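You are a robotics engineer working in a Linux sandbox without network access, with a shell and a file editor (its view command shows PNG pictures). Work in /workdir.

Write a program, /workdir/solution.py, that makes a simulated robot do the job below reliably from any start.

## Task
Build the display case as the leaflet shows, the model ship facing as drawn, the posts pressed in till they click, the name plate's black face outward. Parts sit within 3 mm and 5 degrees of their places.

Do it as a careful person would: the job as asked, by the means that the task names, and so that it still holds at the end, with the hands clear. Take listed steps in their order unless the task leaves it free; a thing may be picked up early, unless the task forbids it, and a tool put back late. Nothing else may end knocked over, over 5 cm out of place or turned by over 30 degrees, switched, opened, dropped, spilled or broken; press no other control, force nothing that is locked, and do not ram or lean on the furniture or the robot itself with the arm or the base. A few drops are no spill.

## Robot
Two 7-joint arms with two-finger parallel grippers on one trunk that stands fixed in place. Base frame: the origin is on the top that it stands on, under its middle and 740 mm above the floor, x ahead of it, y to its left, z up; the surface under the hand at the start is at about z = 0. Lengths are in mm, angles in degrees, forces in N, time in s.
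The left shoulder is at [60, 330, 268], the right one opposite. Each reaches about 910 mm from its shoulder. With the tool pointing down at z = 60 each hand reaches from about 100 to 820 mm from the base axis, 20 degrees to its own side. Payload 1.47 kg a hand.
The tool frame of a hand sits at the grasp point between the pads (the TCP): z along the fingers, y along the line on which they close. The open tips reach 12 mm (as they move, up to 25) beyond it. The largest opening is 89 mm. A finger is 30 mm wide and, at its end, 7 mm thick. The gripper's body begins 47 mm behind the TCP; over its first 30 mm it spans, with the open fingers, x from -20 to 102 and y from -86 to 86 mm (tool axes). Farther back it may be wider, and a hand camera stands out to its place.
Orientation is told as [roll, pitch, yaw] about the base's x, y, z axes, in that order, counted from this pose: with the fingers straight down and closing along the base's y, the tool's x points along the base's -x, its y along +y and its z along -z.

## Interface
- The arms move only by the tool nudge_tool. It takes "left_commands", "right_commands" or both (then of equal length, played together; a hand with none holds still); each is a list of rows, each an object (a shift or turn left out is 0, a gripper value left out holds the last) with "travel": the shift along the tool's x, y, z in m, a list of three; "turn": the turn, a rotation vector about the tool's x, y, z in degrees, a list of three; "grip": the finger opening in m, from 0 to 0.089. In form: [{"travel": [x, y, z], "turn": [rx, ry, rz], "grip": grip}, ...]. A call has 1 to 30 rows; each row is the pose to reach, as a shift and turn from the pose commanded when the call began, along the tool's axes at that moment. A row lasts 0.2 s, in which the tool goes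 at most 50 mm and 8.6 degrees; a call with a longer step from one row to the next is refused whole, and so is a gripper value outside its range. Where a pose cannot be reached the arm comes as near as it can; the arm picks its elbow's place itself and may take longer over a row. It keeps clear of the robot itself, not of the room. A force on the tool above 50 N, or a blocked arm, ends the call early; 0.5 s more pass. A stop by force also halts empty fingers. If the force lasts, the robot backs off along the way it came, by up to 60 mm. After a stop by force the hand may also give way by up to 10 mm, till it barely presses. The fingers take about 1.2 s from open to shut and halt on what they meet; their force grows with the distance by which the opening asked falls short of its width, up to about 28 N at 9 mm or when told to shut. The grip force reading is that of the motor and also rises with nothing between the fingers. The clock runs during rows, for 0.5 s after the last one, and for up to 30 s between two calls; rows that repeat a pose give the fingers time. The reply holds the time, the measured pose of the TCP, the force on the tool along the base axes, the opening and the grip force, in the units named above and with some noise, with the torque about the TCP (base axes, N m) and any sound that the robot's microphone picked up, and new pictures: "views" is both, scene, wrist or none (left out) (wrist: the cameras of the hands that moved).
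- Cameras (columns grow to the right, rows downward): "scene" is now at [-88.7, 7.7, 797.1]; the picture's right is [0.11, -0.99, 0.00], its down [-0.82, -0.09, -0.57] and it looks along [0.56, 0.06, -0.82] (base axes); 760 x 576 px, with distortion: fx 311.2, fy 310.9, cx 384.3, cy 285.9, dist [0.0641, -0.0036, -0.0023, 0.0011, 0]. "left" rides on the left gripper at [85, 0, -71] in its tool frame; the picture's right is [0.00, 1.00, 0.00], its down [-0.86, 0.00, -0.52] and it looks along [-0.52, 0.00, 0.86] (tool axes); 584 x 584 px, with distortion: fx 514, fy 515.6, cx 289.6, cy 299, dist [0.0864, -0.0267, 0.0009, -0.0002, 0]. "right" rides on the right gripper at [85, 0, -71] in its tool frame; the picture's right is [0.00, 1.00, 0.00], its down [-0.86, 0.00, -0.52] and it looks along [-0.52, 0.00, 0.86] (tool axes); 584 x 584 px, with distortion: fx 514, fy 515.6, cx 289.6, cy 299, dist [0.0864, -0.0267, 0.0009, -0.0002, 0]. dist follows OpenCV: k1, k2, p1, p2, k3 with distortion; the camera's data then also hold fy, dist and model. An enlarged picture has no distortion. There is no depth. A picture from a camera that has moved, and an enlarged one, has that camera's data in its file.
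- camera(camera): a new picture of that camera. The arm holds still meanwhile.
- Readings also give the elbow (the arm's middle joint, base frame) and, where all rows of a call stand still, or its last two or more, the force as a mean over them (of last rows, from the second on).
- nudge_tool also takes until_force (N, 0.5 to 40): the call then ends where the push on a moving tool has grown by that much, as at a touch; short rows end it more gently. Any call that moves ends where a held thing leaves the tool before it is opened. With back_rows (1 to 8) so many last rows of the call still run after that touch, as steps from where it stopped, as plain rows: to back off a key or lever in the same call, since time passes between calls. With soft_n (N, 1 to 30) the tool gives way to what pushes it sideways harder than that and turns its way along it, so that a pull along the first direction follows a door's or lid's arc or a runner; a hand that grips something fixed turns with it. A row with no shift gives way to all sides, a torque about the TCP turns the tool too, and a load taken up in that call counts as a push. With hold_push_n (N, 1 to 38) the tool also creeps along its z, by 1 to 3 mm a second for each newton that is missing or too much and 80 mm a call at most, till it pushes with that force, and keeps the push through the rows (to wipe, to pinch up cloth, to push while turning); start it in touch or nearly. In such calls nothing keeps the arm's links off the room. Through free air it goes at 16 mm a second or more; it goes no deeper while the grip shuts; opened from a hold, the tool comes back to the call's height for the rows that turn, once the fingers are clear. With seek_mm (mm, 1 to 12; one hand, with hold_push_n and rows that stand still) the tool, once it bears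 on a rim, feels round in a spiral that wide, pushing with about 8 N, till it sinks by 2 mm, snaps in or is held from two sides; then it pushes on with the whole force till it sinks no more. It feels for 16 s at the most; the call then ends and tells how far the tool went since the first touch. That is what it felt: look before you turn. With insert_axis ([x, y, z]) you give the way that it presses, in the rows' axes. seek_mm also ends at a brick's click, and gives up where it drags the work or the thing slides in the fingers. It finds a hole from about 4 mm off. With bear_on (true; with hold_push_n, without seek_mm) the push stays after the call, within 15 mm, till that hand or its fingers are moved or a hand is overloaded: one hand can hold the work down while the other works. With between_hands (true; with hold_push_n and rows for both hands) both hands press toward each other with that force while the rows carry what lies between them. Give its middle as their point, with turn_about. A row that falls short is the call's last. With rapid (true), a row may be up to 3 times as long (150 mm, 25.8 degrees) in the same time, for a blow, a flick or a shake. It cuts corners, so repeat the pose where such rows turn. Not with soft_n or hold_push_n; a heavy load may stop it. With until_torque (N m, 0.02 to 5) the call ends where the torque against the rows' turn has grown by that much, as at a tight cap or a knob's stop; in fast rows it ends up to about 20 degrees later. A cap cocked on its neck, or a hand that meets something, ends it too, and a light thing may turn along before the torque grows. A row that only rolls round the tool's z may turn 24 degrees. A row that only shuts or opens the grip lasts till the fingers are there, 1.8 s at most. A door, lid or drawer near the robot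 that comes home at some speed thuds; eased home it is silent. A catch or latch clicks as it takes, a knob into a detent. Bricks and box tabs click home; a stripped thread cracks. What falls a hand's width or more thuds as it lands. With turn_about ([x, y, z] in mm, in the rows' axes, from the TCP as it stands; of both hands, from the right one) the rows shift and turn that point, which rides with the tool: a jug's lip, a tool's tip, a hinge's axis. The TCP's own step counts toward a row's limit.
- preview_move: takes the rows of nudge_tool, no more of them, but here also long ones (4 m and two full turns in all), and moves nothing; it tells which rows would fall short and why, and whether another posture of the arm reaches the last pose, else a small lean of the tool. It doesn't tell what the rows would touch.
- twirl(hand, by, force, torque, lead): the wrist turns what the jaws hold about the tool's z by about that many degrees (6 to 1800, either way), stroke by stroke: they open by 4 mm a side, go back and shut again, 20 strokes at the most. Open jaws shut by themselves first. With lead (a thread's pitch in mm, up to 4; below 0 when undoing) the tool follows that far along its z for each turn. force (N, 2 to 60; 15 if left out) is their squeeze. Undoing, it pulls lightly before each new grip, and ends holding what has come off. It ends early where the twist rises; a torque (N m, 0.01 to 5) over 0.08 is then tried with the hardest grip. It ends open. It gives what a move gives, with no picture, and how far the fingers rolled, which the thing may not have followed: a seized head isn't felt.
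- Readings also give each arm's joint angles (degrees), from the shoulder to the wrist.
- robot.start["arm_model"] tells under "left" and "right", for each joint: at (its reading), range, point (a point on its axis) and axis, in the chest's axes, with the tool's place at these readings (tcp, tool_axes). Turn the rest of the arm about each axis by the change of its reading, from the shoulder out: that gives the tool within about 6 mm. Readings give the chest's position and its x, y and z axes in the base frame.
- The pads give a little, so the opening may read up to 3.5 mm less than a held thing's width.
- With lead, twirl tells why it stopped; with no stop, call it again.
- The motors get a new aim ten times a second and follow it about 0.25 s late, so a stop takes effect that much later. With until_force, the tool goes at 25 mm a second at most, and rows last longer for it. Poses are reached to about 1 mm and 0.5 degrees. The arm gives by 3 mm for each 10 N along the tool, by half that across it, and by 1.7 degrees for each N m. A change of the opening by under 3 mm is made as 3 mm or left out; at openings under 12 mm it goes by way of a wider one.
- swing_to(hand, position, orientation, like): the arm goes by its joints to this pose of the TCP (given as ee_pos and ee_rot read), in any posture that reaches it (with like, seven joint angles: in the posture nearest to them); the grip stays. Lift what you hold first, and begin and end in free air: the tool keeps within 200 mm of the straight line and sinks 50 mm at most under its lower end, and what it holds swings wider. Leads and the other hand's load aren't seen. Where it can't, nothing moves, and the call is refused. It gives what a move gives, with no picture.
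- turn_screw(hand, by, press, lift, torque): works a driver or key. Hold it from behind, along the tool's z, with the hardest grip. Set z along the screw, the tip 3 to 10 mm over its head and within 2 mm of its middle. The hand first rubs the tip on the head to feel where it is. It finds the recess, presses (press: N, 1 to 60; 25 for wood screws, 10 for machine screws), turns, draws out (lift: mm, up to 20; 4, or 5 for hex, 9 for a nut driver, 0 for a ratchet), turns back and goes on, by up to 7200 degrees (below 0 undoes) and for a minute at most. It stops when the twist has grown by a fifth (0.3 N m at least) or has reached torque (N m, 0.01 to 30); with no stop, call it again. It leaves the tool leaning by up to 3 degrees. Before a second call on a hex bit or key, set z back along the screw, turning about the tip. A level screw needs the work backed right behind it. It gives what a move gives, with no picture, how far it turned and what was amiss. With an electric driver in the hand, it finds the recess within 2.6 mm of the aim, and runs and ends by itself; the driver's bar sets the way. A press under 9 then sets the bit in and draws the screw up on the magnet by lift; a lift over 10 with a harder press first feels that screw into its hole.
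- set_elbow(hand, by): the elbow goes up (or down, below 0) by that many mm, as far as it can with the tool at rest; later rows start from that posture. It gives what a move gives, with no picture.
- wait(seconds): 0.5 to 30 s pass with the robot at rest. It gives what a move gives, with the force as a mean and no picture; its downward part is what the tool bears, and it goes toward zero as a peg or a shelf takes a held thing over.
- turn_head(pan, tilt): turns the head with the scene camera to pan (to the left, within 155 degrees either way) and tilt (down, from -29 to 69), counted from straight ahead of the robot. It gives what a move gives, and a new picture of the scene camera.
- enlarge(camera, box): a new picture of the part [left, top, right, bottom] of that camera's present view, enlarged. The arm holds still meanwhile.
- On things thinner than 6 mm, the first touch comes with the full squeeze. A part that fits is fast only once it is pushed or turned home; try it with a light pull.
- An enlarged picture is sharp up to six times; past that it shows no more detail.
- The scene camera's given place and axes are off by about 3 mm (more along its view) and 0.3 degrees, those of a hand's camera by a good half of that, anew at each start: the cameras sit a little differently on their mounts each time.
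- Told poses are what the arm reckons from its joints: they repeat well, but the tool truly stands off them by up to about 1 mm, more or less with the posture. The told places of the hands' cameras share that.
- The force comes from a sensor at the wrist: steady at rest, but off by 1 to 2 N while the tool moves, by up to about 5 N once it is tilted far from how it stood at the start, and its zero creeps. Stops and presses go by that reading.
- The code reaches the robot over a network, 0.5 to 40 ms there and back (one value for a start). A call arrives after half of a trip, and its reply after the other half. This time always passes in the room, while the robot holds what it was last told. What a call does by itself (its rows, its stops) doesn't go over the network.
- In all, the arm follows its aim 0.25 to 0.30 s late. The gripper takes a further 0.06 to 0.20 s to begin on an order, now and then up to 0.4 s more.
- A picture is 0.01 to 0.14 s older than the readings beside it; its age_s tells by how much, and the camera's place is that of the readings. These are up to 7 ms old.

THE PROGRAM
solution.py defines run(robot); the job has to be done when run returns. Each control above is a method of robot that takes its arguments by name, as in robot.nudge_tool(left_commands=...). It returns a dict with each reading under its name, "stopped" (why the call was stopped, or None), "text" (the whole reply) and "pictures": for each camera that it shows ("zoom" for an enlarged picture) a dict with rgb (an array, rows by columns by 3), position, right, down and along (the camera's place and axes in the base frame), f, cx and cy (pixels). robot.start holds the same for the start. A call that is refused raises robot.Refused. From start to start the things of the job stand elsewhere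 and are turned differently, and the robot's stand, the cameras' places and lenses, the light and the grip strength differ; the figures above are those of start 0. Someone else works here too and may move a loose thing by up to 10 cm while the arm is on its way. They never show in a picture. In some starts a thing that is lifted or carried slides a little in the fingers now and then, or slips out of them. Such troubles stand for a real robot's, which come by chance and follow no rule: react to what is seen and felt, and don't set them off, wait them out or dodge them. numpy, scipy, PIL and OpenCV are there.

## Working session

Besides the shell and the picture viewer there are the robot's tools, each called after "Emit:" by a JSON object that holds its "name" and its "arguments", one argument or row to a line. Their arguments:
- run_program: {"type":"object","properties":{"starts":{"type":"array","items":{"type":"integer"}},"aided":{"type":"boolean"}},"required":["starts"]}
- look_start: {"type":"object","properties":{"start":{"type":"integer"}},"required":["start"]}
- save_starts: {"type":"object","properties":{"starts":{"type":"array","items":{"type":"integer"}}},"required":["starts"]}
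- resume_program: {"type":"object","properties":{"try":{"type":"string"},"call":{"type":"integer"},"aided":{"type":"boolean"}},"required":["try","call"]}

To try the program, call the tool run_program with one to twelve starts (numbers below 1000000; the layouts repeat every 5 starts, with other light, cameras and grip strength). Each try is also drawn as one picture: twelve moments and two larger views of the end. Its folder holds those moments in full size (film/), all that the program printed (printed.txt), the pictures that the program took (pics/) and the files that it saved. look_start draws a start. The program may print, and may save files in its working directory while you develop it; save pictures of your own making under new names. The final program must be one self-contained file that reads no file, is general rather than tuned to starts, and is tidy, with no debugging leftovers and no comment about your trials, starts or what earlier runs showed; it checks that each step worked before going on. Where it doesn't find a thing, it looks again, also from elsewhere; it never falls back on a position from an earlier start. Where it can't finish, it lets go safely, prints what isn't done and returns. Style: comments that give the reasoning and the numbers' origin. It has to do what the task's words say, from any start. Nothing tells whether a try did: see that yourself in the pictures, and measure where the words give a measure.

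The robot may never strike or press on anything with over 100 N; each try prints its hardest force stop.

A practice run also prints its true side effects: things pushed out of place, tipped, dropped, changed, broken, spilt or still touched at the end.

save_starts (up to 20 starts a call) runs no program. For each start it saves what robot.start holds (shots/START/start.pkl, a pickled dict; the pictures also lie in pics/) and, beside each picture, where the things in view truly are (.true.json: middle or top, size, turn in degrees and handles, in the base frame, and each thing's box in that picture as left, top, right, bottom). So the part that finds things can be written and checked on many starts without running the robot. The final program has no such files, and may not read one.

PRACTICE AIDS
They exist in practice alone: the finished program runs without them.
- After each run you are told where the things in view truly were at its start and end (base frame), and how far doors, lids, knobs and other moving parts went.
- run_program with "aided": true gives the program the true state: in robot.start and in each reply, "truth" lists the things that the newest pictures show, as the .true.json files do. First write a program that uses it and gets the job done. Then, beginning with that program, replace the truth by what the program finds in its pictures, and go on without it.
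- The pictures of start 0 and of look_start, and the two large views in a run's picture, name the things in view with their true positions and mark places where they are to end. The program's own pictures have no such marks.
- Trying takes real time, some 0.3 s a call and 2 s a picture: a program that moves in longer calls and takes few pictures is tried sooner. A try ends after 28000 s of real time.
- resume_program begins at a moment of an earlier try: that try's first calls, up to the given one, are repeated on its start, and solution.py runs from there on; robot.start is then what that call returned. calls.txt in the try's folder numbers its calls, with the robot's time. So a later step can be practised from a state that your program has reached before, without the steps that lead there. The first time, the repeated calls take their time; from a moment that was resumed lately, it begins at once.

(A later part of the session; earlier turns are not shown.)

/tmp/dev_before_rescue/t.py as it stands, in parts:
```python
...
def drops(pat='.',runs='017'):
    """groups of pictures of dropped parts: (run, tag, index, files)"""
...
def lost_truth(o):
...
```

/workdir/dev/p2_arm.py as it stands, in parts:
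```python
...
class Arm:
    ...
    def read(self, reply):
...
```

```bash
cd /workdir; cat dev/log.py dev/tail.py dev/x2.py dev/x3.py; cat dev/t.py
```

```text
import pickle, time
class Spy:
    """development wrapper: logs every call"""
    def __init__(s, r): s.r=r; s.start=r.start; s.Refused=r.Refused; s.n=0; s.tag=''; s.f=open('log.txt','w'); s.last=r.start
    def __getattr__(s, k):
        fn=getattr(s.r,k)
        def call(**kw):
            s.n+=1
            d=fn(**kw); s.last=d
            h=kw.get('hand') or ('left' if 'left_commands' in kw else 'right' if 'right_commands' in kw else kw.get('camera'))
            if h in('left','right'): s.h=h
            h=getattr(s,'h','left')
            o={a:b for a,b in kw.items() if not a.endswith('commands') and a not in('like','position','orientation')}
            rows=kw.get(h+'_commands')
            ex=''
            if rows: ex=' n=%d %s g=%s'%(len(rows),np.round(np.array(rows[-1]['travel'])*1000,1).tolist(),rows[-1].get('grip'))
            known=('t:','left_','right_','chest','head pan')
            extra=[l for l in d['text'].split('\n') if not l.startswith(known+("stops so far","stopped in")) and "joints allow" not in l and l!="taken" and 'times; it has' not in l]
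            if h+'_ee_pos' in d:
                s.f.write('%d t=%.1f %s %s %s%s | p=%s r=%s F=%s M=%s w=%s gf=%s q=%s %s %s\n'%(s.n,d['t'],k[:5],h[0],o or '',ex,d[h+'_ee_pos'],d[h+'_ee_rot'],d[h+'_contact_force'],d[h+'_torque'],d[h+'_grip_width'],d[h+'_grip_force'],[int(x) for x in d[h+'_joint angles']],d['stopped'] or '',extra or ''))
            else: s.f.write('%d %s %s %s\n'%(s.n,k,o,extra or ''))
            s.f.flush()
            return d
        return call
    def note(s,*a): s.tag=str(a[0]); s.f.write('# '+' '.join(str(x) for x in a)+'\n'); s.f.flush()
def save(name, pic, **kw):
    p={k:v for k,v in pic.items() if k!='rgb'}; p.update(kw)
    pickle.dump(p, open(name+'.pk','wb')); cv2.imwrite(name+'.png', pic['rgb'][:,:,::-1])
def true(d, name):
    return [upright(t['centre'][0],t['centre'][1],t['foot_top_z'][0],t['yaw']) for t in d['truth'] if t['name']==name]
def six(T): return np.round(np.r_[T[:3,3],turn_of(T)],2).tolist()

# ======== development logging, not part of the final program
def _dev():
    import functools
    S={}
    def note(*a): S['r'].note(*a)
    def rem(*a): S['r'].f.write('#  '+' '.join(str(x) for x in a)+'\n')
    def wrapm(cls,name,before=None,after=None):
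        if not hasattr(cls,name): return
        fn=getattr(cls,name)
        def w(self,*a,**k):
            if before: before(self,*a,**k)
            r=fn(self,*a,**k)
            if after: after(r,self,*a,**k)
            return r
        setattr(cls,name,w)
    B=Builder
    for n in ('pick','carry','insert','press_home','inspect','recover','survey','find_lost','stand_up','set_down'):
        wrapm(B,n,lambda s,p,*a,n=n,**k: note(n+' '+p.name))
    wrapm(B,'calibrate',lambda s: note('cal'),lambda r,s: rem('caled',six(inv(MOUNT)@s.arm.mount),six(s.plinth.T)))
    def looked(v,A):
        R=S['r']; save('v%03d'%R.n,list(R.last['pictures'].values())[0],T=A.T,w=A.width,cam=v.T,truth=R.last.get('truth'),tag=R.tag,
                       world={p.name+str(i):p.T for i,p in enumerate([S['b'].plinth,S['b'].post_tray,S['b'].pane_tray,*S['b'].parts])})
    wrapm(Arm,'look',None,looked)
    def scened(v,s,*a,**k): R=S['r']; save('s%03d'%R.n,list(R.last['pictures'].values())[0],truth=R.last.get('truth'),tag=R.tag)
    wrapm(B,'scene',None,scened)
    wrapm(B,'search',None,lambda r,s,t,*a: rem('SEARCH',t.name,np.round(np.array(six(r[0][0]))[[0,1,5]]).tolist(),' '.join('%.2f/%.2f'%x[1:] for x in r)))
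    def settled(r,s,t,v,T,span=20):
        if __import__('sys')._getframe(2).f_code.co_name!='search': rem('settle',t.name,np.round(np.array(six(inv(T)@r[0]))[[0,1,2,5]],1).tolist(),'%.2f'%r[1])
    wrapm(B,'settle',None,settled)
    def fb(s,p,v): S['H']=p.local; S['fits']=[]
    def fa(r,s,p,v):
        if p.shape: rem('follow',p.name,np.round(p.local[:3,3]-S['H'][:3,3],1).tolist(),np.round(turn_of(p.local@inv(S['H'])),1).tolist(),'%.2f'%S['fits'][0],'best %.2f'%max(S['fits']))
    wrapm(B,'follow',fb,fa)
    global fit
    f0=fit
    def f1(*a,**k):
        r=f0(*a,**k); S.setdefault('fits',[]).append(r[1]); import sys; c=sys._getframe(1).f_code.co_name
        if c in('still_there','pick','inspect','calibrate','refine'): rem('fit',c,np.round(six(inv(a[1])@r[0]),1).tolist(),'%.2f'%r[1])
        return r
    fit=f1
    wrapm(B,'insert',None,lambda r,s,p: rem('short %.1f'%(s.arm.z-s.seated(p)[2,3])))
    wrapm(B,'__init__',None,lambda r,s,*a: S.__setitem__('b',s))
    wrapm(B,'recover',lambda s,p,*a: rem('MISHAP',__import__('sys').exc_info()[1]))
    global run
    r0=run
    def run(robot):
        S['r']=Spy(robot); t=time.process_time(); r0(S['r']); rem('cpu %.0f'%(time.process_time()-t))
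_dev()

# ---- experiment: drop parts on purpose and photograph them
def _x2():
    def build(self):
        R=self.robot; rng=np.random.default_rng(int(abs(R.start['pictures']['scene']['position'][0])*1000)+int(R.start['pictures']['scene']['rgb'].sum()%9973))
        for arm in self.arms:
            arm.go(at_height(arm.aim, 340)); self.park(arm)
        for thing in (self.plinth, self.post_tray, self.pane_tray): self.survey(thing, np.array([480.0, 0, 0]), 650)
        for part in self.parts:
            if part.T is None: self.survey(part, self.post_tray.T[:3, 3], 220)
        needed = [self.plan(part)[0] for part in self.parts]
        for arm in sorted(set(needed), key=needed.index, reverse=True): self.take_turn(arm)
        P=self.parts; j=5+rng.integers(4)
        todo=[(P[0],'drop'),(P[1+rng.integers(2)],'drop'),(P[3+rng.integers(2)],'drop')]+[(P[k],'dump') for k in range(5,j)]+[(P[j],'drop'),(P[10],'drop')]
        if rng.random()<0.35: todo.insert(0,(P[9],'drop'))
        nd=0
        for part,what in todo:
            try:
                arm,grasp,part.seat=self.plan(part); self.take_turn(arm); self.pick(part,grasp)
                h=rng.uniform(10,120)
                if what=='dump':
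                    arm.go(raised(arm.aim,230)); spot=[(400,-480),(250,-520),(540,-470)][nd] if self.pane_tray.T[1,3]<-50 else [(450,-130),(600,0),(330,-260)][nd]; nd+=1
                    if arm.side=='left' and self.pane_tray.T[1,3]<-50: spot=self.plinth.T[:2,3]+rng.normal(0,30,2)
                    arm.go(hand_down(*spot,230,yaw_of(arm.aim)+180+rng.uniform(-40,40)))
                else: arm.go(shifted(arm.aim,np.r_[rng.normal(0,1.5,2),h]))
                arm.grip(min(part.width+8,85)); at=part.T[:3,3]*(1,1,0); part.holder,part.local=None,upright(*at,0)
                arm.go(raised(arm.aim,260)); arm.grip(89); R.note('lost %s %d %s h=%.0f'%(part.name,P.index(part),what,h))
                for turn in (-110,0,110):
                    arm.go(outlook(hand_down(0,0,0,arm.bearing(pose(at))+180+turn),at+UP*10,260)); self.look()
            except Mishap as m:
                print(part.name,m); self.arm.grip(70); part.holder=None; part.local=np.eye(4); self.arm.go(raised(self.arm.aim,260))
    Builder.build=build
_x2()

def _x3():
    def build(self):
        R=self.robot; L,Rr=self.arms; H=np.array([500.,0,420]); self.post_tray.local=self.pane_tray.local=np.eye(4)
        for arm in self.arms:
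            arm.go(at_height(arm.aim, 340)); self.park(arm)
        def at(A,tilt,roll,back): return backed(pose(H,turned((-A.sign*tilt,0,0))@hand_down(0,0,0,roll)[:3,:3]),back)
        def shot(tag):
            R.note(tag); self.scene(H,170); L.look(); Rr.look()
        # side views of the left hand, open and shut
        L.swing(at(L,90,180,20))
        for w in (89,23,0):
            L.grip(w); self.scene(H+(0,90,0),130)
        L.swing(at(L,90,90,20))
        for w in (0,89):
            L.grip(w); self.scene(H+(0,90,0),130)
        for (tl,rl,wl,bl),(tr,rr,wr,br) in (((45,90,60,21),(45,180,3,25)),((45,90,60,21),(45,270,3,25)),((45,90,60,21),(45,90,3,25)),((90,180,60,21),(90,90,3,25))):
            L.grip(wl); Rr.grip(wr+20)
            L.swing(at(L,tl,rl,bl)); Rr.swing(at(Rr,tr,rr,br+90))
            try:
                print('touch',Rr.touch(at(Rr,tr,rr,br),5), gap(Rr.T,at(Rr,tr,rr,br)))
            except Mishap as m: print(m)
            shot('pair %d %d'%(rl,rr))
            Rr.line(at(Rr,tr,rr,br+120))
    Builder.build=build
_x3()
import sys,glob,pickle,json,time
sys.path.insert(0,"/workdir/dev")
for f in ('p1_geom','p2_arm','p3_see','p4_parts','p5_job'):
    try: exec(open(f'/workdir/dev/{f}.py').read())
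    except FileNotFoundError: pass
np.set_printoptions(precision=2,suppress=True,linewidth=160)
def ld(f):
    if f.endswith('.png'): f=f[:-4]
    try: p=pickle.load(open(f+'.pk','rb'))
    except FileNotFoundError:
        try: return pickle.load(open(f+'.pkl','rb'))
        except FileNotFoundError: p={k:(np.array(v) if isinstance(v,list) else v) for k,v in json.load(open(f+'.json')).items()}
    p['rgb']=cv2.imread(f+'.png')[:,:,::-1].copy(); return p
def six(T): return np.r_[T[:3,3],turn_of(T)]
def draw(view,T,shape,k=2,im=None,crop=None,col=(0,255,255)):
    if im is None: im=cv2.resize(np.clip(view.rgb[:,:,::-1],0,255).astype(np.uint8),None,fx=k,fy=k,interpolation=cv2.INTER_CUBIC)
    pts,al=edge_points(view,T,shape)
    if len(pts)==0: return im
    uv,n,s=edge_match(view,T,pts,al,1.5); p=view.pixels(apply(T,pts)); ok=(np.abs(((uv-p)*n).sum(1))<0.9)&(s>FAINT)
    for q,o in zip((p+0.5)*k-0.5,ok): cv2.circle(im,tuple(int(x) for x in np.round(q*16)),14,col if o else (0,0,255),-1,cv2.LINE_AA,4)
    if crop is not None:
        lo=np.maximum(p.min(0)-crop,0)*k; hi=(p.max(0)+crop)*k; im=im[int(lo[1]):int(hi[1]),int(lo[0]):int(hi[0])]
    return im
def resid(views,T,shape,reach=2.5):
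    """mean miss in mm for each model edge"""
    for view in views:
        eye=apply(inv(T),view.eye); edges,sol=shape(eye)
        for a,b in edges:
            pts,al=edge_points(view,T,lambda e:([(a,b)],sol))
            if len(pts)<2: continue
            uv,n,s=edge_match(view,T,pts,al,reach); p=view.pixels(apply(T,pts)); m=((uv-p)*n).sum(1)
            g=np.array([((view.pixels(apply(T,pts+e*.1))-p)*n).sum(1).mean()/.1 for e in np.eye(3)])
            k=np.argmax(np.abs(g[:2])); print(a,b,'n',len(pts),'d%s %.2f'%('xy'[k],np.median(m)/g[k]),'dz %.1f'%(np.median(m)/g[2]),'s %.3f sd %.2f'%(np.median(s),m.std()))
def tile(ims,out,cols,size):
    o=[]
    for i in ims:
        k=min(size[0]/i.shape[1],size[1]/i.shape[0]); j=cv2.resize(i,None,fx=k,fy=k,interpolation=cv2.INTER_AREA if k<1 else cv2.INTER_CUBIC)
        c=np.zeros((size[1],size[0],3),np.uint8); j=j[:size[1],:size[0]]; c[:j.shape[0],:j.shape[1]]=j; o.append(c)
    while len(o)%cols: o.append(o[0]*0)
    cv2.imwrite(out,np.vstack([np.hstack(o[i:i+cols]) for i in range(0,len(o),cols)]))
def pv(v): return dict(position=v.T[:3,3],right=v.T[:3,0],down=v.T[:3,1],along=v.T[:3,2],f=v.f[0],fy=v.f[1],cx=v.centre[0],cy=v.centre[1],dist=v.dist,rgb=np.clip(v.rgb,0,255).astype(np.uint8))
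def ray(v,uv):
    x=(np.array(uv,float)-v.centre)/v.f
    if v.dist is not None: x=cv2.undistortPoints(np.array([[uv]],float),np.array([[v.f[0],0,v.centre[0]],[0,v.f[1],v.centre[1]],[0,0,1]]),np.array(v.dist))[0,0]
    return v.T[:3,:3]@np.r_[x,1]
def tri(pairs):
    A=np.zeros((3,3)); b=np.zeros(3)
    for v,uv in pairs:
        d=ray(v,uv); d/=np.linalg.norm(d); M=np.eye(3)-np.outer(d,d); A+=M; b+=M@v.eye
    return np.linalg.solve(A,b)
def onz(v,uv,z):
    d=ray(v,uv); return v.eye+d*(z-v.eye[2])/d[2]
def shots(run,pat):
    """saved wrist pictures of a run whose tag matches"""
    out=[]
    for f in sorted(glob.glob(f'/workdir/runs/{run}/v*.pk')):
        p=pickle.load(open(f,'rb'))
        if re.search(pat,p['tag']): out.append(f[:-3])
    return out
def truths(p,name): return [upright(t['centre'][0],t['centre'][1],t['foot_top_z'][0],t['yaw']) for t in p['truth'] or [] if t['name']==name]
def bgr(p): return p['rgb'][:,:,::-1].copy()
def wv(f):
    p=ld(f); v=View(p)
    v.T=v.T@p['fix'] if 'fix' in p else p['cam']
    v.blockers=fingers(p['T'],p['w']); return p,v
def near(p,name,to=None):
    ts=truths(p,name); to=p['T'][:3,3] if to is None else to
    return min(ts,key=lambda T:np.linalg.norm(T[:2,3]-to[:2])) if ts else None
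def survey(items,shape,reach=2.0,minn=3):
    """per model edge: least-squares shift across it, over many (view,T)"""
    acc={}
    for view,T in items:
        edges,sol=shape(apply(inv(T),view.eye))
        for a,b in edges:
            pts,al=edge_points(view,T,lambda e:([(a,b)],sol))
            if len(pts)<2: continue
            uv,n,s=edge_match(view,T,pts,al,reach); p=view.pixels(apply(T,pts)); m=((uv-p)*n).sum(1)
            g=np.array([((view.pixels(apply(T,pts+e*.1))-p)*n).sum(1).mean()/.1 for e in np.eye(3)])
            acc.setdefault(tuple(np.round(np.r_[a,b],1)),[]).append((g,np.median(m),np.median(s)))
    for k,l in sorted(acc.items()):
        if len(l)<minn: continue
        G=np.array([x[0] for x in l]); m=np.array([x[1] for x in l]); w=np.ones(len(m))
        for i in range(5):
            d=np.linalg.solve(G.T@(G*w[:,None])+np.eye(3)*.3,G.T@(w*m)); r=m-G@d; w=1/(1+(r/.5)**2)
        print(' '.join('%g'%x for x in k[:3]),'|',' '.join('%g'%x for x in k[3:]),' n',len(l),'d',d.round(1),'r %.1f s %.3f'%(np.median(np.abs(r)),np.median([x[2] for x in l])))
RUNS=['011_start%d'%i for i in range(5,11)]+['010_start%d'%i for i in (1,2,3,4)]
def start_truth(n):
    out=[]
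    for k in (n%5,n%5+5,n%5+10,n%5+15):
        for c in ('scene','left','right'):
            j=json.load(open(f'/workdir/shots/{k}/pics/000_{c}.true.json')); out+=j if isinstance(j,list) else j.get('things',j.get('truth'))
    return {'truth':out}
def load(p):
    th=[B.plinth,B.post_tray,B.pane_tray,*B.parts]
    W=[p['world'][t.name+str(i)] for i,t in enumerate(th)]
    for t,T in zip(th[:3],W): t.local=T
    for t,T in zip(th[3:],W[3:]):
        t.holder,t.local=None,T
        if T is None: continue
        for h in th[:3]:
            L=inv(h.T)@T
            if (np.abs(L[:2,3])<h.top[:2]).all() and T[2,3]<(110 if t.name=='lid' else 23) and not (h is not B.plinth and t.name in('ship','lid')): t.holder,t.local=h,L

def drops(pat='.',runs='017'):
    """groups of pictures of dropped parts: (run, tag, index, files)"""
    out=[]
    for d in sorted(glob.glob(f'/workdir/runs/{runs}_*')):
        cur=None
        for l in open(d+'/log.txt'):
            if l.startswith('# ') and not l.startswith('#  '):
                cur=None; m=re.match(r'# lost (.*) (\d+) (\w+) h=(\d+)',l)
                if m and re.search(pat,l): cur=[d.split('/')[-1],m.group(1),int(m.group(2)),m.group(3),int(m.group(4)),[]]; out.append(cur)
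            elif cur and ' camera ' in l: cur[-1].append('%s/v%03d'%(d,int(l.split()[0])))
    return [o for o in out if o[-1]]
TN={'ship':'model ship','post':'corner post','lid':'case lid'}
def lost_truth(o):
    best=None
    for f in o[-1]:
        p=pickle.load(open(f+'.pk','rb')); at=[W for n,W in p['world'].items() if n==o[1]+str(o[2]+3)][0][:3,3]
        for t in p['truth']:
            if t['name']==TN.get(o[1],o[1]):
                k=np.linalg.norm(np.array(t['centre'][:2])-at[:2])-(60 if t['tilt']>5 and o[3]=='drop' else 0)
                if best is None or k<best[0]: best=(k,t,at)
    return best and best[1:]
```

```bash
cd /workdir; cat dev/h.py; ls /tmp/h*.py; cat /tmp/h5.py; ls runs; cat dev/sm dev/lg
```

```text
def tinted(view):
    v = copy.copy(view); v.__dict__.pop('flow', None)
    level = cv2.GaussianBlur(np.log(view.rgb + 20), (0, 0), 1.0)
    v.rgb = 500 * np.exp(GAIN * (level - level.mean(2, keepdims=True)))
    return v
GAIN=6; KF=0.016
def strange(view, known):
    flow = 0
    for picture in {'h':[tinted(view)],'l':[view],'b':[view,tinted(view)]}[MODE]:
        level = cv2.GaussianBlur(np.log(picture.rgb + 20), (0, 0), 1.0)
        dx, dy = (cv2.Sobel(level, -1, *d) / 8 for d in ((1, 0), (0, 1)))
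        flow = flow + cv2.GaussianBlur(np.dstack([(dx * dx - dy * dy).mean(2), (2 * dx * dy).mean(2)]), (0, 0), 1.0)
    flow = flow / (np.linalg.norm(flow, axis=2, keepdims=True) + KF ** 2)
    expected = np.zeros_like(flow)
    for T, shape in known:
        for a, b in shape(apply(inv(T), view.eye))[0]:
            uv = view.pixels(apply(T, np.linspace(a, b, 6)))
            angle = 2 * np.arctan2(*(uv[-1] - uv[0])[::-1])
            cv2.polylines(expected, [np.int32(np.round(uv))], False, (-np.cos(angle), -np.sin(angle)), 5)
    return flow * (1 - 0.6 * np.maximum((flow * expected).sum(2, keepdims=True), 0))
MODE='h'
def hunt(views, flows, edges, attitudes, middle, radius, cell=3.0, count=40):
    ends = np.array(edges)
    centre = (ends.min((0, 1)) + ends.max((0, 1))) / 2
    pad = int(np.linalg.norm(ends - centre, axis=2).max() / cell) + 1
    n, levels = int(radius / cell), int(25 / cell) + 1
    xy = np.arange(-n - pad, n + pad + 1) * cell
    grid = np.stack(np.meshgrid(xy + middle[0], xy + middle[1], np.arange(levels + 2 * pad) * cell, indexing="ij"), -1)
    points = grid.reshape(len(xy), -1, 3)
    field, seen = 0, 1.0
    for view,flow in zip(views,flows):
        ray = points - view.eye
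        far = np.linalg.norm(ray, axis=-1, keepdims=True)
        v = np.cross(ray, view.T[:3, 0]); v /= np.linalg.norm(v, axis=-1, keepdims=True)
        u = np.cross(v, ray / far)
        shown = view.shows(points)
        flow = view.sample(view.pixels(points), cv2.GaussianBlur(flow,(0,0), 0.3 * cell * view.f[0] / np.linalg.norm(middle - view.eye))) * shown[..., None]
        outer = lambda a, b: (a[..., :, None] * b[..., None, :]).reshape(*a.shape[:-1], 9).astype(np.float32)
        field = field + flow[..., :1] * (outer(v, v) - outer(u, u)) - 2 * flow[..., 1:] * outer(u, v)
        seen = seen + shown
    field = np.float32(field / seen[..., None]).reshape(*grid.shape[:3], 9).transpose(3, 2, 0, 1).copy()
    best = np.zeros((levels + pad, 2 * n + 1, 2 * n + 1), np.float32); which = np.zeros(best.shape, int)
    for k, R in enumerate(attitudes):
        lying = (ends - centre) @ R.T
        low = round(-lying[..., 2].min() / cell)
        sums, along = {}, {}
        for a, b in lying:
            length = np.linalg.norm(b - a)
            d = np.outer(b - a, b - a).ravel() / length ** 2
            key = tuple(d.round(2))
            if key not in along:
                along[key] = np.tensordot(np.float32(d), field[:levels + int(np.ptp(lying[..., 2]) / cell) + 2], 1); sums[key]=[]
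            m = int(np.clip(length / cell / 2, 1, 10))
            for p in a + (b - a) * (np.arange(m)[:, None] + 0.5) / m:
                i, j, h = np.round(p / cell).astype(int) + (pad, pad, low)
                sums[key].append(along[key][h:h + levels, i:i + 2 * n + 1, j:j + 2 * n + 1])
        # every direction of edges must be there
        score = np.prod([(np.maximum(sum(l) / len(l), 0) + 0.02) ** (len(l)**.5 / sum(len(m)**.5 for m in sums.values())) for l in sums.values()], 0)
        better = score > best[low:low + levels]
        best[low:low + levels][better], which[low:low + levels][better] = score[better], k
    best *= 1 - 0.3 * np.hypot(*np.meshgrid(*[xy[pad:-pad]] * 2)) / 100
    found = []
    for _ in range(count):
        h, i, j = np.unravel_index(best.argmax(), best.shape); R = attitudes[which[h, i, j]]
        found.append((best[h, i, j], pose(grid[i + pad, j + pad, h] - R @ centre, R)))
        best[max(h - 2, 0):h + 3, max(i - 2, 0):i + 3, max(j - 2, 0):j + 3] = 0
    return found

def pane_shape(half):
    return lambda eye: (box_edges(*boxed(half, 1.5, 0, 90), eye, outline_only=True), [])
def rect(hx,z0,z1,y=0): return ring([(-hx,y,z0),(hx,y,z0),(hx,y,z1),(-hx,y,z1)])
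def atts(yaws, tilts): return [turned((0,0,a))@turned((0,b,0))@turned((t,0,0)) for a in yaws for t,b in tilts]
def model(name):
    if name=='post': return post_shape,frame_edges(0,0,7,7,103)+frame_edges(0,0,6,6,1)+[(np.array((x,y,1.)),np.array((x,y,103.))) for x in (-7,7) for y in (-7,7)], atts(range(0,360,5),[(t,0) for t in (0,8,18,28,38,48,58,68,79,90)]),52
    if name=='ship': return ship_shape,ship_shape(np.array((-200.,0,300)))[0],[turned((0,0,a))@turned((0,b,0)) for a in range(0,360,8) for b in (0,49)],30
    if name=='lid': return lid_shape,lid_shape(np.array((0.,0,300)))[0],atts(range(0,180,4),[(0,0),(8,0),(-8,0),(0,8),(0,-8)]),15
    if name=='name plate': return plate_shape,rect(30,0,24),atts(range(0,360,8),[(t,b) for t in (0,30,60,90) for b in (0,-15,15)]),12
    h=38.5 if 'narrow' in name else 58.5
    return pane_shape(h),rect(h,0,90),atts(range(0,360,5),[(0,0),(10,0),(20,0),(30,0),(42,0),(54,0)]+[(t,b) for t in (66,78,90) for b in (0,-10,10)]),45
def world_known(p,o):
    K=[]; th=[B.plinth,B.post_tray,B.pane_tray,*B.parts]
    for i,t in enumerate(th):
        T=p['world'][t.name+str(i)]
        if i==o[2]+3 or T is None: continue
        if i>3 and t.name!='lid' and abs(T[2,3]-8)>2: continue
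        K.append((T,t.shape or model(t.name)[0]))
    return K
B=Builder.__new__(Builder); B.plinth,B.post_tray,B.pane_tray,B.parts=make_kit()
def fallen_post(eye):
    edges, solids = post_shape(eye)
    edges += [(a, b) for a, b in box_edges(*boxed(5, 5, 0.6, 12), eye, outline_only=True) if a[2] != b[2]]
    for s in (-1, 1):
        for g in (-1.8, 1.8):
            edges += chain((7 * s, g, 12), (7 * s, g, 101)) if eye[0] * s > 7 + abs(eye[1]) / 3 else []
            edges += chain((g, 7 * s, 12), (g, 7 * s, 101)) if eye[1] * s > 7 + abs(eye[0]) / 3 else []
    return edges, solids

def hone(views, blurred, T, shape, middle, spread, rng):
    for k, flows in enumerate(blurred):
        tries = rng.normal(size=(400, 6)) * spread * 0.7 ** k
        tries[0] = 0
        R = T[:3, :3] @ Rotation.from_rotvec(tries[:, 3:], degrees=True).as_matrix()
        places = apply(T, middle) + tries[:, :3]
        score = 0
        for view, flow in zip(views, flows):
            points, along = edge_points(view, T, shape)
            if len(points):
                nx, ny = projected(view, T, points, along)[2].T
                f = view.sample(view.pixels((points - middle) @ R.transpose(0, 2, 1) + places[:, None]), flow)
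                score = score + (f[..., 0] * (nx * nx - ny * ny) + f[..., 1] * 2 * nx * ny).sum(1)
        best = np.argsort(-score)[:4] if np.ndim(score) else [0]
        T = pose(apply(T, middle) + tries[best, :3].mean(0), T[:3, :3] @ turned(tries[best, 3:].mean(0))) @ pose(-middle)
    return T
def bluer_within(views, T, shape, middle):
    steps = []
    for view in views:
        points, along = edge_points(view, T, shape)
        if len(points):
            uv, _, normal = projected(view, T, points, along)
            inward = 2.5 * normal * np.sign(((view.pixels(apply(T, middle)) - uv) * normal).sum(1, keepdims=True))
            steps += list(np.log(view.sample(uv + inward) / view.sample(uv - inward)) @ (-1, 0, 1))
    return np.array(steps)
/tmp/h1.py
/tmp/h2.py
/tmp/h3.py
/tmp/h4.py
/tmp/h5.py
exec(open('/workdir/dev/t.py').read()); exec(open('/workdir/dev/h.py').read())
src=open('/tmp/h3.py').read(); exec(src[src.index('def opaque'):src.index('def refine')])
for o in drops('pane|star'):
    lt=lost_truth(o)
    if not lt or lt[0]['centre'][2]<0 or len(o[-1])<3: continue
    t,at=lt; pv_=[wv(f) for f in o[-1]]; views=[v for p,v in pv_]
    for v in views: v.blockers=v.blockers+opaque(pv_[0][0],o)
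    views=[tinted(v) for v in views]
    shape,edges,A,zc=model(o[1]); F=pickle.load(open('/tmp/F_%s_%d.pk'%(o[0],o[2]),'rb'))
    R=[]
    for sup,s,T,g in F:
        d=bluer_within(views,T,shape,(0,0,45)); R.append((sup,np.mean(d>0.1),np.median(d),np.mean(d<-0.1),g,np.round(apply(T,(0,0,zc))-t['centre'])))
    R.sort(key=lambda r:-(r[0]+r[1]-r[3]))
    sh=lambda l: '%.2f %.2f med %.2f neg %.2f %s %s'%l[0] if l else '-'
    print(o[0][9:],o[1],t['tilt'],'|',sh([r for r in R if r[4]]),'|',sh([r for r in R if not r[4]]))
002_start1
003_start0
004_start0
004_start1
004_start2
004_start3
004_start4
005_start0
006_start0
007_start0
008_start0
009_start0
010_start1
010_start2
010_start3
010_start4
011_start10
011_start5
011_start6
011_start7
011_start8
011_start9
012_start11
012_start12
013_start11
013_start12
013_start13
013_start14
013_start15
014_start11
014_start12
014_start13
014_start14
014_start15
015_start12
015_start13
015_start16
015_start17
015_start18
015_start19
015_start20
015_start21
015_start22
015_start23
016_start24
016_start25
016_start26
016_start27
016_start28
016_start29
016_start30
016_start31
016_start32
016_start33
016_start34
016_start35
017_start0
017_start1
017_start2
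017_start3
017_start4
017_start5
017_start6
017_start7
018_start0
019_start0
#!/usr/bin/env python3
"""summary of runs: mishaps, low supports, slides"""
import sys,re,glob
for d in sorted(sum((glob.glob('/workdir/runs/'+a+'*') for a in sys.argv[1:]),[])):
    out=[];tag='';n=0;low={}
    try: L=open(d+'/log.txt').read().split('\n')
    except FileNotFoundError: print(d,'no log'); continue
    for l in L:
        if not l.startswith('#'):
            if l: n=l.split()[0]
            continue
        if not l.startswith('#  '): tag=l[2:]; continue
        w=l.split()
        if w[1]=='MISHAP': out.append(f'  @{n} {tag}: {l[10:150]}')
        if w[1] in('settle','fit','follow') and tag!='cal':
            s=float(w[-1]); k=w[1]+' '+w[2]; low[k]=min(low.get(k,9),s)
            v=[float(x) for x in re.findall(r'\[([^]]*)\]',l)[0].split(',')]
            if w[1]=='follow' and max(map(abs,v))>1.5: out.append(f'  @{n} slide {l[10:]}')
            if w[1]=='fit' and w[2]=='inspect' and max(map(abs,v))>1.2: out.append(f'  @{n} {tag} {l[7:]}')
        if w[1]=='short' and (float(w[2])>3 or float(w[2])<-2): out.append(f'  @{n} {tag} short {w[2]}')
    print(d.split('/')[-1],n,'calls; low:',' '.join(f'{k}={v:.2f}' for k,v in low.items() if v<.55)); print('\n'.join(out[:14]))
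#!/bin/bash
# compact log: dev/lg RUN 'regex'
sed -E 's/ t=[0-9.]+//; s/ q=\[[^]]*\]//; s/stopped in row [0-9]+ \([a-z]+ hand\): the force on the tool changed by as much as was asked; the commanded pose now lies on the row.s line, as far along as the tool got/TOUCH/; s/, /,/g; s/ g=None//; s/nudge //; s/np.float64//g' $1/log.txt | grep -E "${2:-.}" | cut -c1-${3:-260}
```

```bash
cd /workdir; grep -l "left the tool" runs/01[2-6]*/log.txt; ls runs/016_start24; for d in $(grep -l "left the tool" runs/01[2-6]*/log.txt); do echo == $d; dd=$(dirname $d); n=$(grep -n "left the tool" $d | head -1 | cut -d: -f1); dev/lg $dd . 200 | sed -n "$((n-3)),$((n+2))p"; done
```

```text
runs/014_start13/log.txt
runs/015_start13/log.txt
runs/016_start25/log.txt
runs/016_start26/log.txt
runs/016_start34/log.txt
calls.txt
film
film.png
log.txt
pics
printed.txt
s006.pk
s006.png
s008.pk
s008.png
s009.pk
s009.png
s011.pk
s011.png
s012.pk
s012.png
s014.pk
s014.png
s016.pk
s016.png
s018.pk
s018.png
s020.pk
s020.png
s022.pk
s022.png
s024.pk
s024.png
solution.py
v029.pk
v029.png
v033.pk
v033.png
v037.pk
v037.png
v044.pk
v044.png
v048.pk
v048.png
v052.pk
v052.png
v058.pk
v058.png
v062.pk
v062.png
v071.pk
v071.png
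v075.pk
v075.png
v081.pk
v081.png
v087.pk
v087.png
v091.pk
v091.png
v100.pk
v100.png
v104.pk
v104.png
v117.pk
v117.png
v121.pk
v121.png
v130.pk
v130.png
v134.pk
v134.png
v147.pk
v147.png
v151.pk
v151.png
v160.pk
v160.png
v164.pk
v164.png
v177.pk
v177.png
v181.pk
v181.png
v190.pk
v190.png
v194.pk
v194.png
v210.pk
v210.png
v214.pk
v214.png
v223.pk
v223.png
v227.pk
v227.png
v237.pk
v237.png
v241.pk
v241.png
v249.pk
v249.png
v253.pk
v253.png
v263.pk
v263.png
v267.pk
v267.png
v276.pk
v276.png
v280.pk
v280.png
v285.pk
v285.png
v289.pk
v289.png
v293.pk
v293.png
v297.pk
v297.png
v302.pk
v302.png
v315.pk
v315.png
v319.pk
v319.png
v328.pk
v328.png
v332.pk
v332.png
v337.pk
v337.png
v353.pk
v353.png
v357.pk
v357.png
v366.pk
v366.png
v370.pk
v370.png
v376.pk
v376.png
v384.pk
v384.png
v388.pk
v388.png
v396.pk
v396.png
v400.pk
v400.png
v406.pk
v406.png
== runs/014_start13/log.txt
337 l  n=1 [0.3,1.1,4.3] | p=[438.0,262.8,82.7] r=[0.0,-0.1,179.3] F=[0.1,-0.1,0.0] M=[0.02,0.03,-0.01] w=42.1 gf=0.1  
338 l {'until_force': 8} n=8 [-0.1,-0.1,39.9] | p=[437.4,262.5,42.2] r=[0.0,-0.1,179.3] F=[0.2,0.1,0.0] M=[-0.01,0.03,-0.01] w=42.1 gf=0.1  
339 l  n=1 [0.0,0.0,0.0] g=0.0 | p=[437.7,262.5,42.8] r=[0.0,0.3,179.3] F=[0.5,-0.4,0.0] M=[0.13,-0.02,-0.04] w=22.1 gf=27.5  
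340 l  n=6 [-0.0,0.0,-20.0] | p=[438.2,262.6,62.9] r=[0.0,0.4,179.3] F=[0.3,-0.1,-0.1] M=[0.03,0.05,0.0] w=0.0 gf=13.2 stopped in row 6 (left hand): the held thing left the tool; the commanded pose is
#  MISHAP stopped in row 6 (left hand): the held thing left the tool; the commanded pose is now the measured one
# recover lid
== runs/015_start13/log.txt
316 r  n=1 [0.0,0.0,0.0] g=0.0 | p=[403.8,-205.1,85.6] r=[0.0,0.0,-92.4] F=[-0.4,-0.2,0.3] M=[0.04,-0.02,-0.02] w=2.8 gf=25.2  
317 r  n=6 [-0.0,0.0,-20.0] | p=[404.1,-204.8,106.1] r=[0.0,0.0,-92.4] F=[-0.2,-0.3,-0.1] M=[0.05,-0.01,-0.02] w=2.8 gf=24.7  
# carry wide pane
318 r  n=7 [0.0,0.0,-120.9] | p=[403.3,-204.9,215.1] r=[0.1,0.1,-92.4] F=[-0.1,-0.4,0.0] M=[0.05,0.0,-0.01] w=0.0 gf=22.4 stopped in row 6 (right hand): the held thing left the tool; the commanded pos
#  MISHAP stopped in row 6 (right hand): the held thing left the tool; the commanded pose is now the measured one
# recover wide pane
== runs/016_start25/log.txt
255 r  n=1 [0.0,0.0,0.0] g=0.0 | p=[445.0,-214.3,86.3] r=[0.0,0.3,-87.1] F=[0.3,0.0,0.3] M=[0.02,0.02,-0.01] w=2.8 gf=20.9  
256 r  n=6 [0.0,-0.0,-20.0] | p=[445.8,-214.5,106.0] r=[0.0,0.3,-87.1] F=[-0.2,0.3,-0.2] M=[-0.04,-0.05,-0.01] w=2.8 gf=21.1  
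# carry narrow pane
257 r  n=7 [0.2,-0.0,-120.8] | p=[444.6,-214.8,214.3] r=[0.1,0.3,-87.1] F=[0.0,0.1,0.3] M=[-0.02,0.0,-0.01] w=0.0 gf=19.1 stopped in row 6 (right hand): the held thing left the tool; the commanded pos
#  MISHAP stopped in row 6 (right hand): the held thing left the tool; the commanded pose is now the measured one
# recover narrow pane
== runs/016_start26/log.txt
344 l  n=1 [0.0,0.0,0.0] g=0.0 | p=[344.4,-51.6,39.5] r=[0.2,-14.9,145.7] F=[0.0,0.5,0.4] M=[-0.03,0.02,-0.01] w=60.0 gf=27.2  
345 l  n=6 [-5.2,0.0,-19.3] | p=[344.3,-51.3,60.4] r=[0.2,-14.9,145.7] F=[0.1,0.5,-0.7] M=[-0.04,0.03,0.01] w=60.0 gf=27.0  
# carry name plate
346 l  n=8 [-42.8,0.3,-159.5] | p=[344.3,-52.0,187.0] r=[-0.1,-3.5,145.4] F=[-0.2,0.8,-0.4] M=[-0.12,-0.02,0.0] w=10.4 gf=1.3 stopped in row 6 (left hand): the held thing left the tool; the commanded 
#  MISHAP stopped in row 6 (left hand): the held thing left the tool; the commanded pose is now the measured one
# recover name plate
== runs/016_start34/log.txt
250 r  n=6 [-0.0,0.0,-20.0] | p=[444.9,-222.6,107.2] r=[-0.1,0.0,-93.7] F=[-0.1,-0.1,-0.2] M=[0.01,-0.01,0.01] w=2.7 gf=25.3  
# carry narrow pane
251 r  n=7 [-0.1,0.1,-120.5] | p=[444.5,-222.3,227.7] r=[0.0,0.0,-93.7] F=[-0.5,-0.1,0.3] M=[0.03,-0.07,0.01] w=0.0 gf=6.6  ['heard: thud']
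252 r  n=14 [214.9,-37.0,0.1] | p=[443.9,-221.0,227.0] r=[0.0,0.0,-94.5] F=[-0.2,-0.3,0.4] M=[0.05,-0.03,0.01] w=0.0 gf=22.7 stopped in row 1 (right hand): the held thing left the tool; the commanded 
#  MISHAP stopped in row 1 (right hand): the held thing left the tool; the commanded pose is now the measured one
# recover narrow pane
```

```bash
cd /workdir; cat > /tmp/dl.py <<'E'
exec(open('/workdir/dev/t.py').read())
for o in drops():
    lt=lost_truth(o)
    if not lt: print(o[0],o[1],o[3],o[4],'none'); continue
    t,at=lt
    print(o[0][4:],o[1],o[3],'h',o[4],'tilt',t['tilt'],'c',t['centre'],'ft',t['foot_top_z'],'d',np.round(np.linalg.norm(np.array(t['centre'][:2])-at[:2])))
E
python3 /tmp/dl.py; cat /tmp/h1.py /tmp/h3.py
```

```text
start0 ship drop h 67 tilt 49 c [544.0, 296.0, 35.0] ft [-14.0, 84.0] d 39.0
start0 post drop h 13 tilt 0 c [337.0, 199.0, 60.0] ft [8.0, 112.0] d 1.0
start0 post drop h 102 tilt 90 c [336.0, 354.0, 27.0] ft [20.0, 34.0] d 17.0
start0 star backdrop dump h 83 tilt 90 c [437.0, -509.0, 2.0] ft [0.0, 3.0] d 46.0
start0 narrow pane drop h 17 tilt 0 c [488.0, -212.0, 53.0] ft [8.0, 98.0] d 1.0
start0 name plate drop h 27 tilt 0 c [531.0, -209.0, 20.0] ft [8.0, 32.0] d 0.0
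start1 ship drop h 101 tilt 0 c [696.0, 302.0, 35.0] ft [5.0, 65.0] d 1.0
start1 post drop h 19 tilt 91 c [574.0, 390.0, 24.0] ft [16.0, 32.0] d 52.0
start1 post drop h 108 tilt 91 c [609.0, 427.0, 24.0] ft [16.0, 32.0] d 56.0
start1 star backdrop dump h 22 tilt 90 c [520.0, -182.0, -738.0] ft [-740.0, -737.0] d 88.0
start1 narrow pane dump h 16 tilt 90 c [558.0, 33.0, -738.0] ft [-740.0, -737.0] d 54.0
start1 narrow pane dump h 23 tilt 90 c [306.0, -219.0, -738.0] ft [-740.0, -737.0] d 47.0
start1 wide pane drop h 47 tilt 3 c [228.0, 27.0, 53.0] ft [8.0, 98.0] d 2.0
start1 name plate drop h 62 tilt 0 c [337.0, -46.0, 20.0] ft [8.0, 32.0] d 2.0
start2 ship drop h 120 tilt 49 c [525.0, 403.0, 35.0] ft [-14.0, 84.0] d 40.0
start2 post drop h 79 tilt 90 c [365.0, 265.0, 12.0] ft [5.0, 19.0] d 55.0
start2 post drop h 56 tilt 86 c [343.0, 468.0, 16.0] ft [4.0, 27.0] d 85.0
start2 star backdrop drop h 18 tilt 3 c [352.0, -103.0, 53.0] ft [8.0, 98.0] d 1.0
start2 name plate drop h 100 tilt 90 c [596.0, 4.0, -738.0] ft [-740.0, -737.0] d 128.0
start3 lid drop h 60 tilt 0 c [438.0, 263.0, 20.0] ft [5.0, 35.0] d 1.0
start3 ship drop h 116 tilt 0 c [543.0, 262.0, 35.0] ft [5.0, 65.0] d 3.0
start3 post drop h 107 tilt 8 c [341.0, 221.0, 72.0] ft [20.0, 125.0] d 31.0
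start3 post drop h 66 tilt 101 c [286.0, 299.0, 16.0] ft [-1.0, 33.0] d 59.0
start3 star backdrop dump h 39 tilt 0 c [400.0, -480.0, 45.0] ft [0.0, 90.0] d 1.0
start3 narrow pane dump h 39 tilt 90 c [490.0, -459.0, 2.0] ft [0.0, 3.0] d 50.0
start3 wide pane drop h 94 tilt 108 c [332.0, -199.0, 15.0] ft [0.0, 31.0] d 73.0
start3 name plate drop h 112 tilt 90 c [538.0, -224.0, 17.0] ft [15.0, 18.0] d 16.0
start4 ship drop h 85 tilt 0 c [522.0, 249.0, 35.0] ft [5.0, 65.0] d 1.0
start4 post drop h 106 tilt 0 c [311.0, 193.0, 60.0] ft [8.0, 112.0] d 1.0
start4 post drop h 37 tilt 90 c [254.0, 324.0, 7.0] ft [0.0, 14.0] d 74.0
start4 star backdrop drop h 21 tilt 0 c [359.0, -216.0, 53.0] ft [8.0, 98.0] d 1.0
start4 name plate drop h 77 tilt 0 c [530.0, -229.0, 20.0] ft [8.0, 32.0] d 2.0
start5 ship drop h 67 tilt 49 c [547.0, 296.0, 35.0] ft [-14.0, 84.0] d 38.0
start5 post drop h 20 tilt 62 c [298.0, 204.0, 46.0] ft [14.0, 77.0] d 40.0
start5 post drop h 46 tilt 0 c [343.0, 295.0, 60.0] ft [8.0, 112.0] d 0.0
start5 star backdrop dump h 31 tilt 90 c [358.0, -500.0, 2.0] ft [0.0, 3.0] d 45.0
start5 narrow pane drop h 98 tilt 77 c [523.0, -214.0, 32.0] ft [20.0, 44.0] d 36.0
start6 ship drop h 31 tilt 49 c [722.0, 324.0, 35.0] ft [-14.0, 84.0] d 32.0
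start6 post drop h 32 tilt 90 c [442.0, 346.0, 7.0] ft [0.0, 14.0] d 70.0
start6 post drop h 81 tilt 33 c [573.0, 480.0, 62.0] ft [13.0, 111.0] d 29.0
start6 star backdrop dump h 11 tilt 90 c [1078.0, 167.0, -738.0] ft [-740.0, -737.0] d 694.0
start6 narrow pane drop h 24 tilt 0 c [268.0, -1.0, 66.0] ft [21.0, 111.0] d 3.0
start6 name plate drop h 72 tilt 90 c [332.0, -46.0, 17.0] ft [15.0, 18.0] d 5.0
start7 lid drop h 67 tilt 0 c [420.0, 361.0, 20.0] ft [5.0, 35.0] d 1.0
start7 ship drop h 22 tilt 0 c [524.0, 364.0, 35.0] ft [5.0, 65.0] d 2.0
start7 post drop h 21 tilt 0 c [323.0, 283.0, 72.0] ft [20.0, 124.0] d 7.0
start7 post drop h 28 tilt 0 c [323.0, 388.0, 60.0] ft [8.0, 112.0] d 1.0
start7 star backdrop drop h 56 tilt 30 c [372.0, -102.0, 58.0] ft [19.0, 98.0] d 24.0
start7 name plate drop h 30 tilt 0 c [522.0, -100.0, 20.0] ft [8.0, 32.0] d 3.0
exec(open('/workdir/dev/t.py').read()); exec(open('/workdir/dev/h.py').read())
MODE=sys.argv[2]
for o in drops(sys.argv[1]):
    lt=lost_truth(o)
    if not lt or lt[0]['centre'][2]<0 or len(o[-1])<3: continue
    t,at=lt; pv_=[wv(f) for f in o[-1]]; views=[v for p,v in pv_]; K=world_known(pv_[0][0],o)
    shape,edges,A,zc=model(o[1]); t0=time.time()
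    flows=[strange(v,K) for v in views]
    H=hunt(views,flows,edges,A,at,105); t1=time.time()-t0
    def good(T): 
        tl=np.degrees(np.arccos(np.clip(T[2,2],-1,1))); return np.linalg.norm(apply(T,(0,0,zc))-t['centre'])<12 and min(abs(tl-t['tilt']),abs(180-tl-t['tilt']))<15
    ok=[i for i in range(len(H)) if good(H[i][1])]
    pickle.dump(H,open('/tmp/H_%s_%d.pk'%(o[0],o[2]),'wb'))
    print(o[0][9:],o[2],o[1],'tilt',t['tilt'],'%.0fs'%t1,'top %.3f'%H[0][0],'| first ok',ok and '#%d %.3f'%(ok[0],H[ok[0]][0]),flush=True)
exec(open('/workdir/dev/t.py').read()); exec(open('/workdir/dev/h.py').read())
def opaque(p,o):
    th=[B.plinth,B.post_tray,B.pane_tray,*B.parts]; out=[]
    for i,t in enumerate(th):
        T=p['world'][t.name+str(i)]
        if i==o[2]+3 or T is None: continue
        if i>3 and t.name!='lid' and abs(T[2,3]-8)>2: continue
        if i==3: continue
        out+=[(T,*b) for b in (t.solids if i>2 else t.shape(UP)[1])]
    return out
def refine(views,T,shape,zc):
    piv=inv(T)@pose(apply(T,(0,0,zc)))
    T=hone(views,BL,T,shape,np.array((0,0,zc)),np.array((2.5,2.5,2.5,5,5,20 if o[1]=='post' else 5))*(1,1,1,*[2 if 'plate' in o[1] else 1]*3),np.random.default_rng(0)); piv=inv(T)@pose(apply(T,(0,0,zc)))
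    return fit(views,T,shape,(2,2,2,3,3,3),(3,2,1.5),piv)[:2]
for o in drops(sys.argv[1]):
    lt=lost_truth(o)
    if not lt or lt[0]['centre'][2]<0 or len(o[-1])<3: continue
    if len(sys.argv)>2 and o[0][-1]+':'+str(o[2]) not in sys.argv[2:]: continue
    t,at=lt; pv_=[wv(f) for f in o[-1]]; views=[v for p,v in pv_]; K=world_known(pv_[0][0],o)
    for v in views: v.blockers=v.blockers+opaque(pv_[0][0],o)
    if 'pane' in o[1]: views=[tinted(v) for v in views]
    shape,edges,A,zc=model(o[1]); t0=time.time(); shape=fallen_post if o[1]=='post' else shape
    BL=[[cv2.GaussianBlur(v.flow,(0,0),2.5*0.7**k) for v in views] for k in range(6)]
    H=pickle.load(open('/tmp/H_%s_%d.pk'%(o[0],o[2]),'rb'))
    def good(T,t=t): 
        tl=np.degrees(np.arccos(np.clip(T[2,2],-1,1))); e=abs(tl-t['tilt'])
        if o[1]!='post': e=min(e,abs(180-tl-t['tilt']))
        return np.linalg.norm(apply(T,(0,0,zc))-t['centre'])<4 and e<5
    same=[x for p,v in pv_ for x in p['truth'] if x['name']==t['name'] and np.linalg.norm(np.array(x['centre'])-t['centre'])>5]
    F=[]
    for s,T in H[:25]:
        for fl in ([(0,0,0),(180,0,0)] if o[1]=='post' else [(0,0,0),(180,0,0),(0,180,0),(0,0,180)] if 'plate' in o[1] else [(0,0,0)]):
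            R,sup=refine(views,T@pose((0,0,zc),turned(fl))@pose((0,0,-zc)),shape,zc)
            if any(np.linalg.norm(apply(R,(0,0,zc))-x['centre'])<10 for x in same): continue
            F.append((sup,s,R,good(R)))
    F.sort(key=lambda f:-f[0]); pickle.dump(F,open('/tmp/F_%s_%d.pk'%(o[0],o[2]),'wb'))
    g=[f for f in F if f[3]]; b=[f for f in F if np.linalg.norm(apply(f[2],(0,0,zc))-t['centre'])>10]; m=[f for f in F if not f[3] and np.linalg.norm(apply(f[2],(0,0,zc))-t['centre'])<=10]
    sh=lambda l: '%.2f/%.2f %s'%(*l[0][:2],np.round(apply(l[0][2],(0,0,zc))-t['centre'],1)) if l else '-'
    print(o[0][9:],o[2],o[1],'tilt',t['tilt'],'%.0fs'%(time.time()-t0),'good',sh(g),'near',sh(m),'far',sh(b),flush=True)
```

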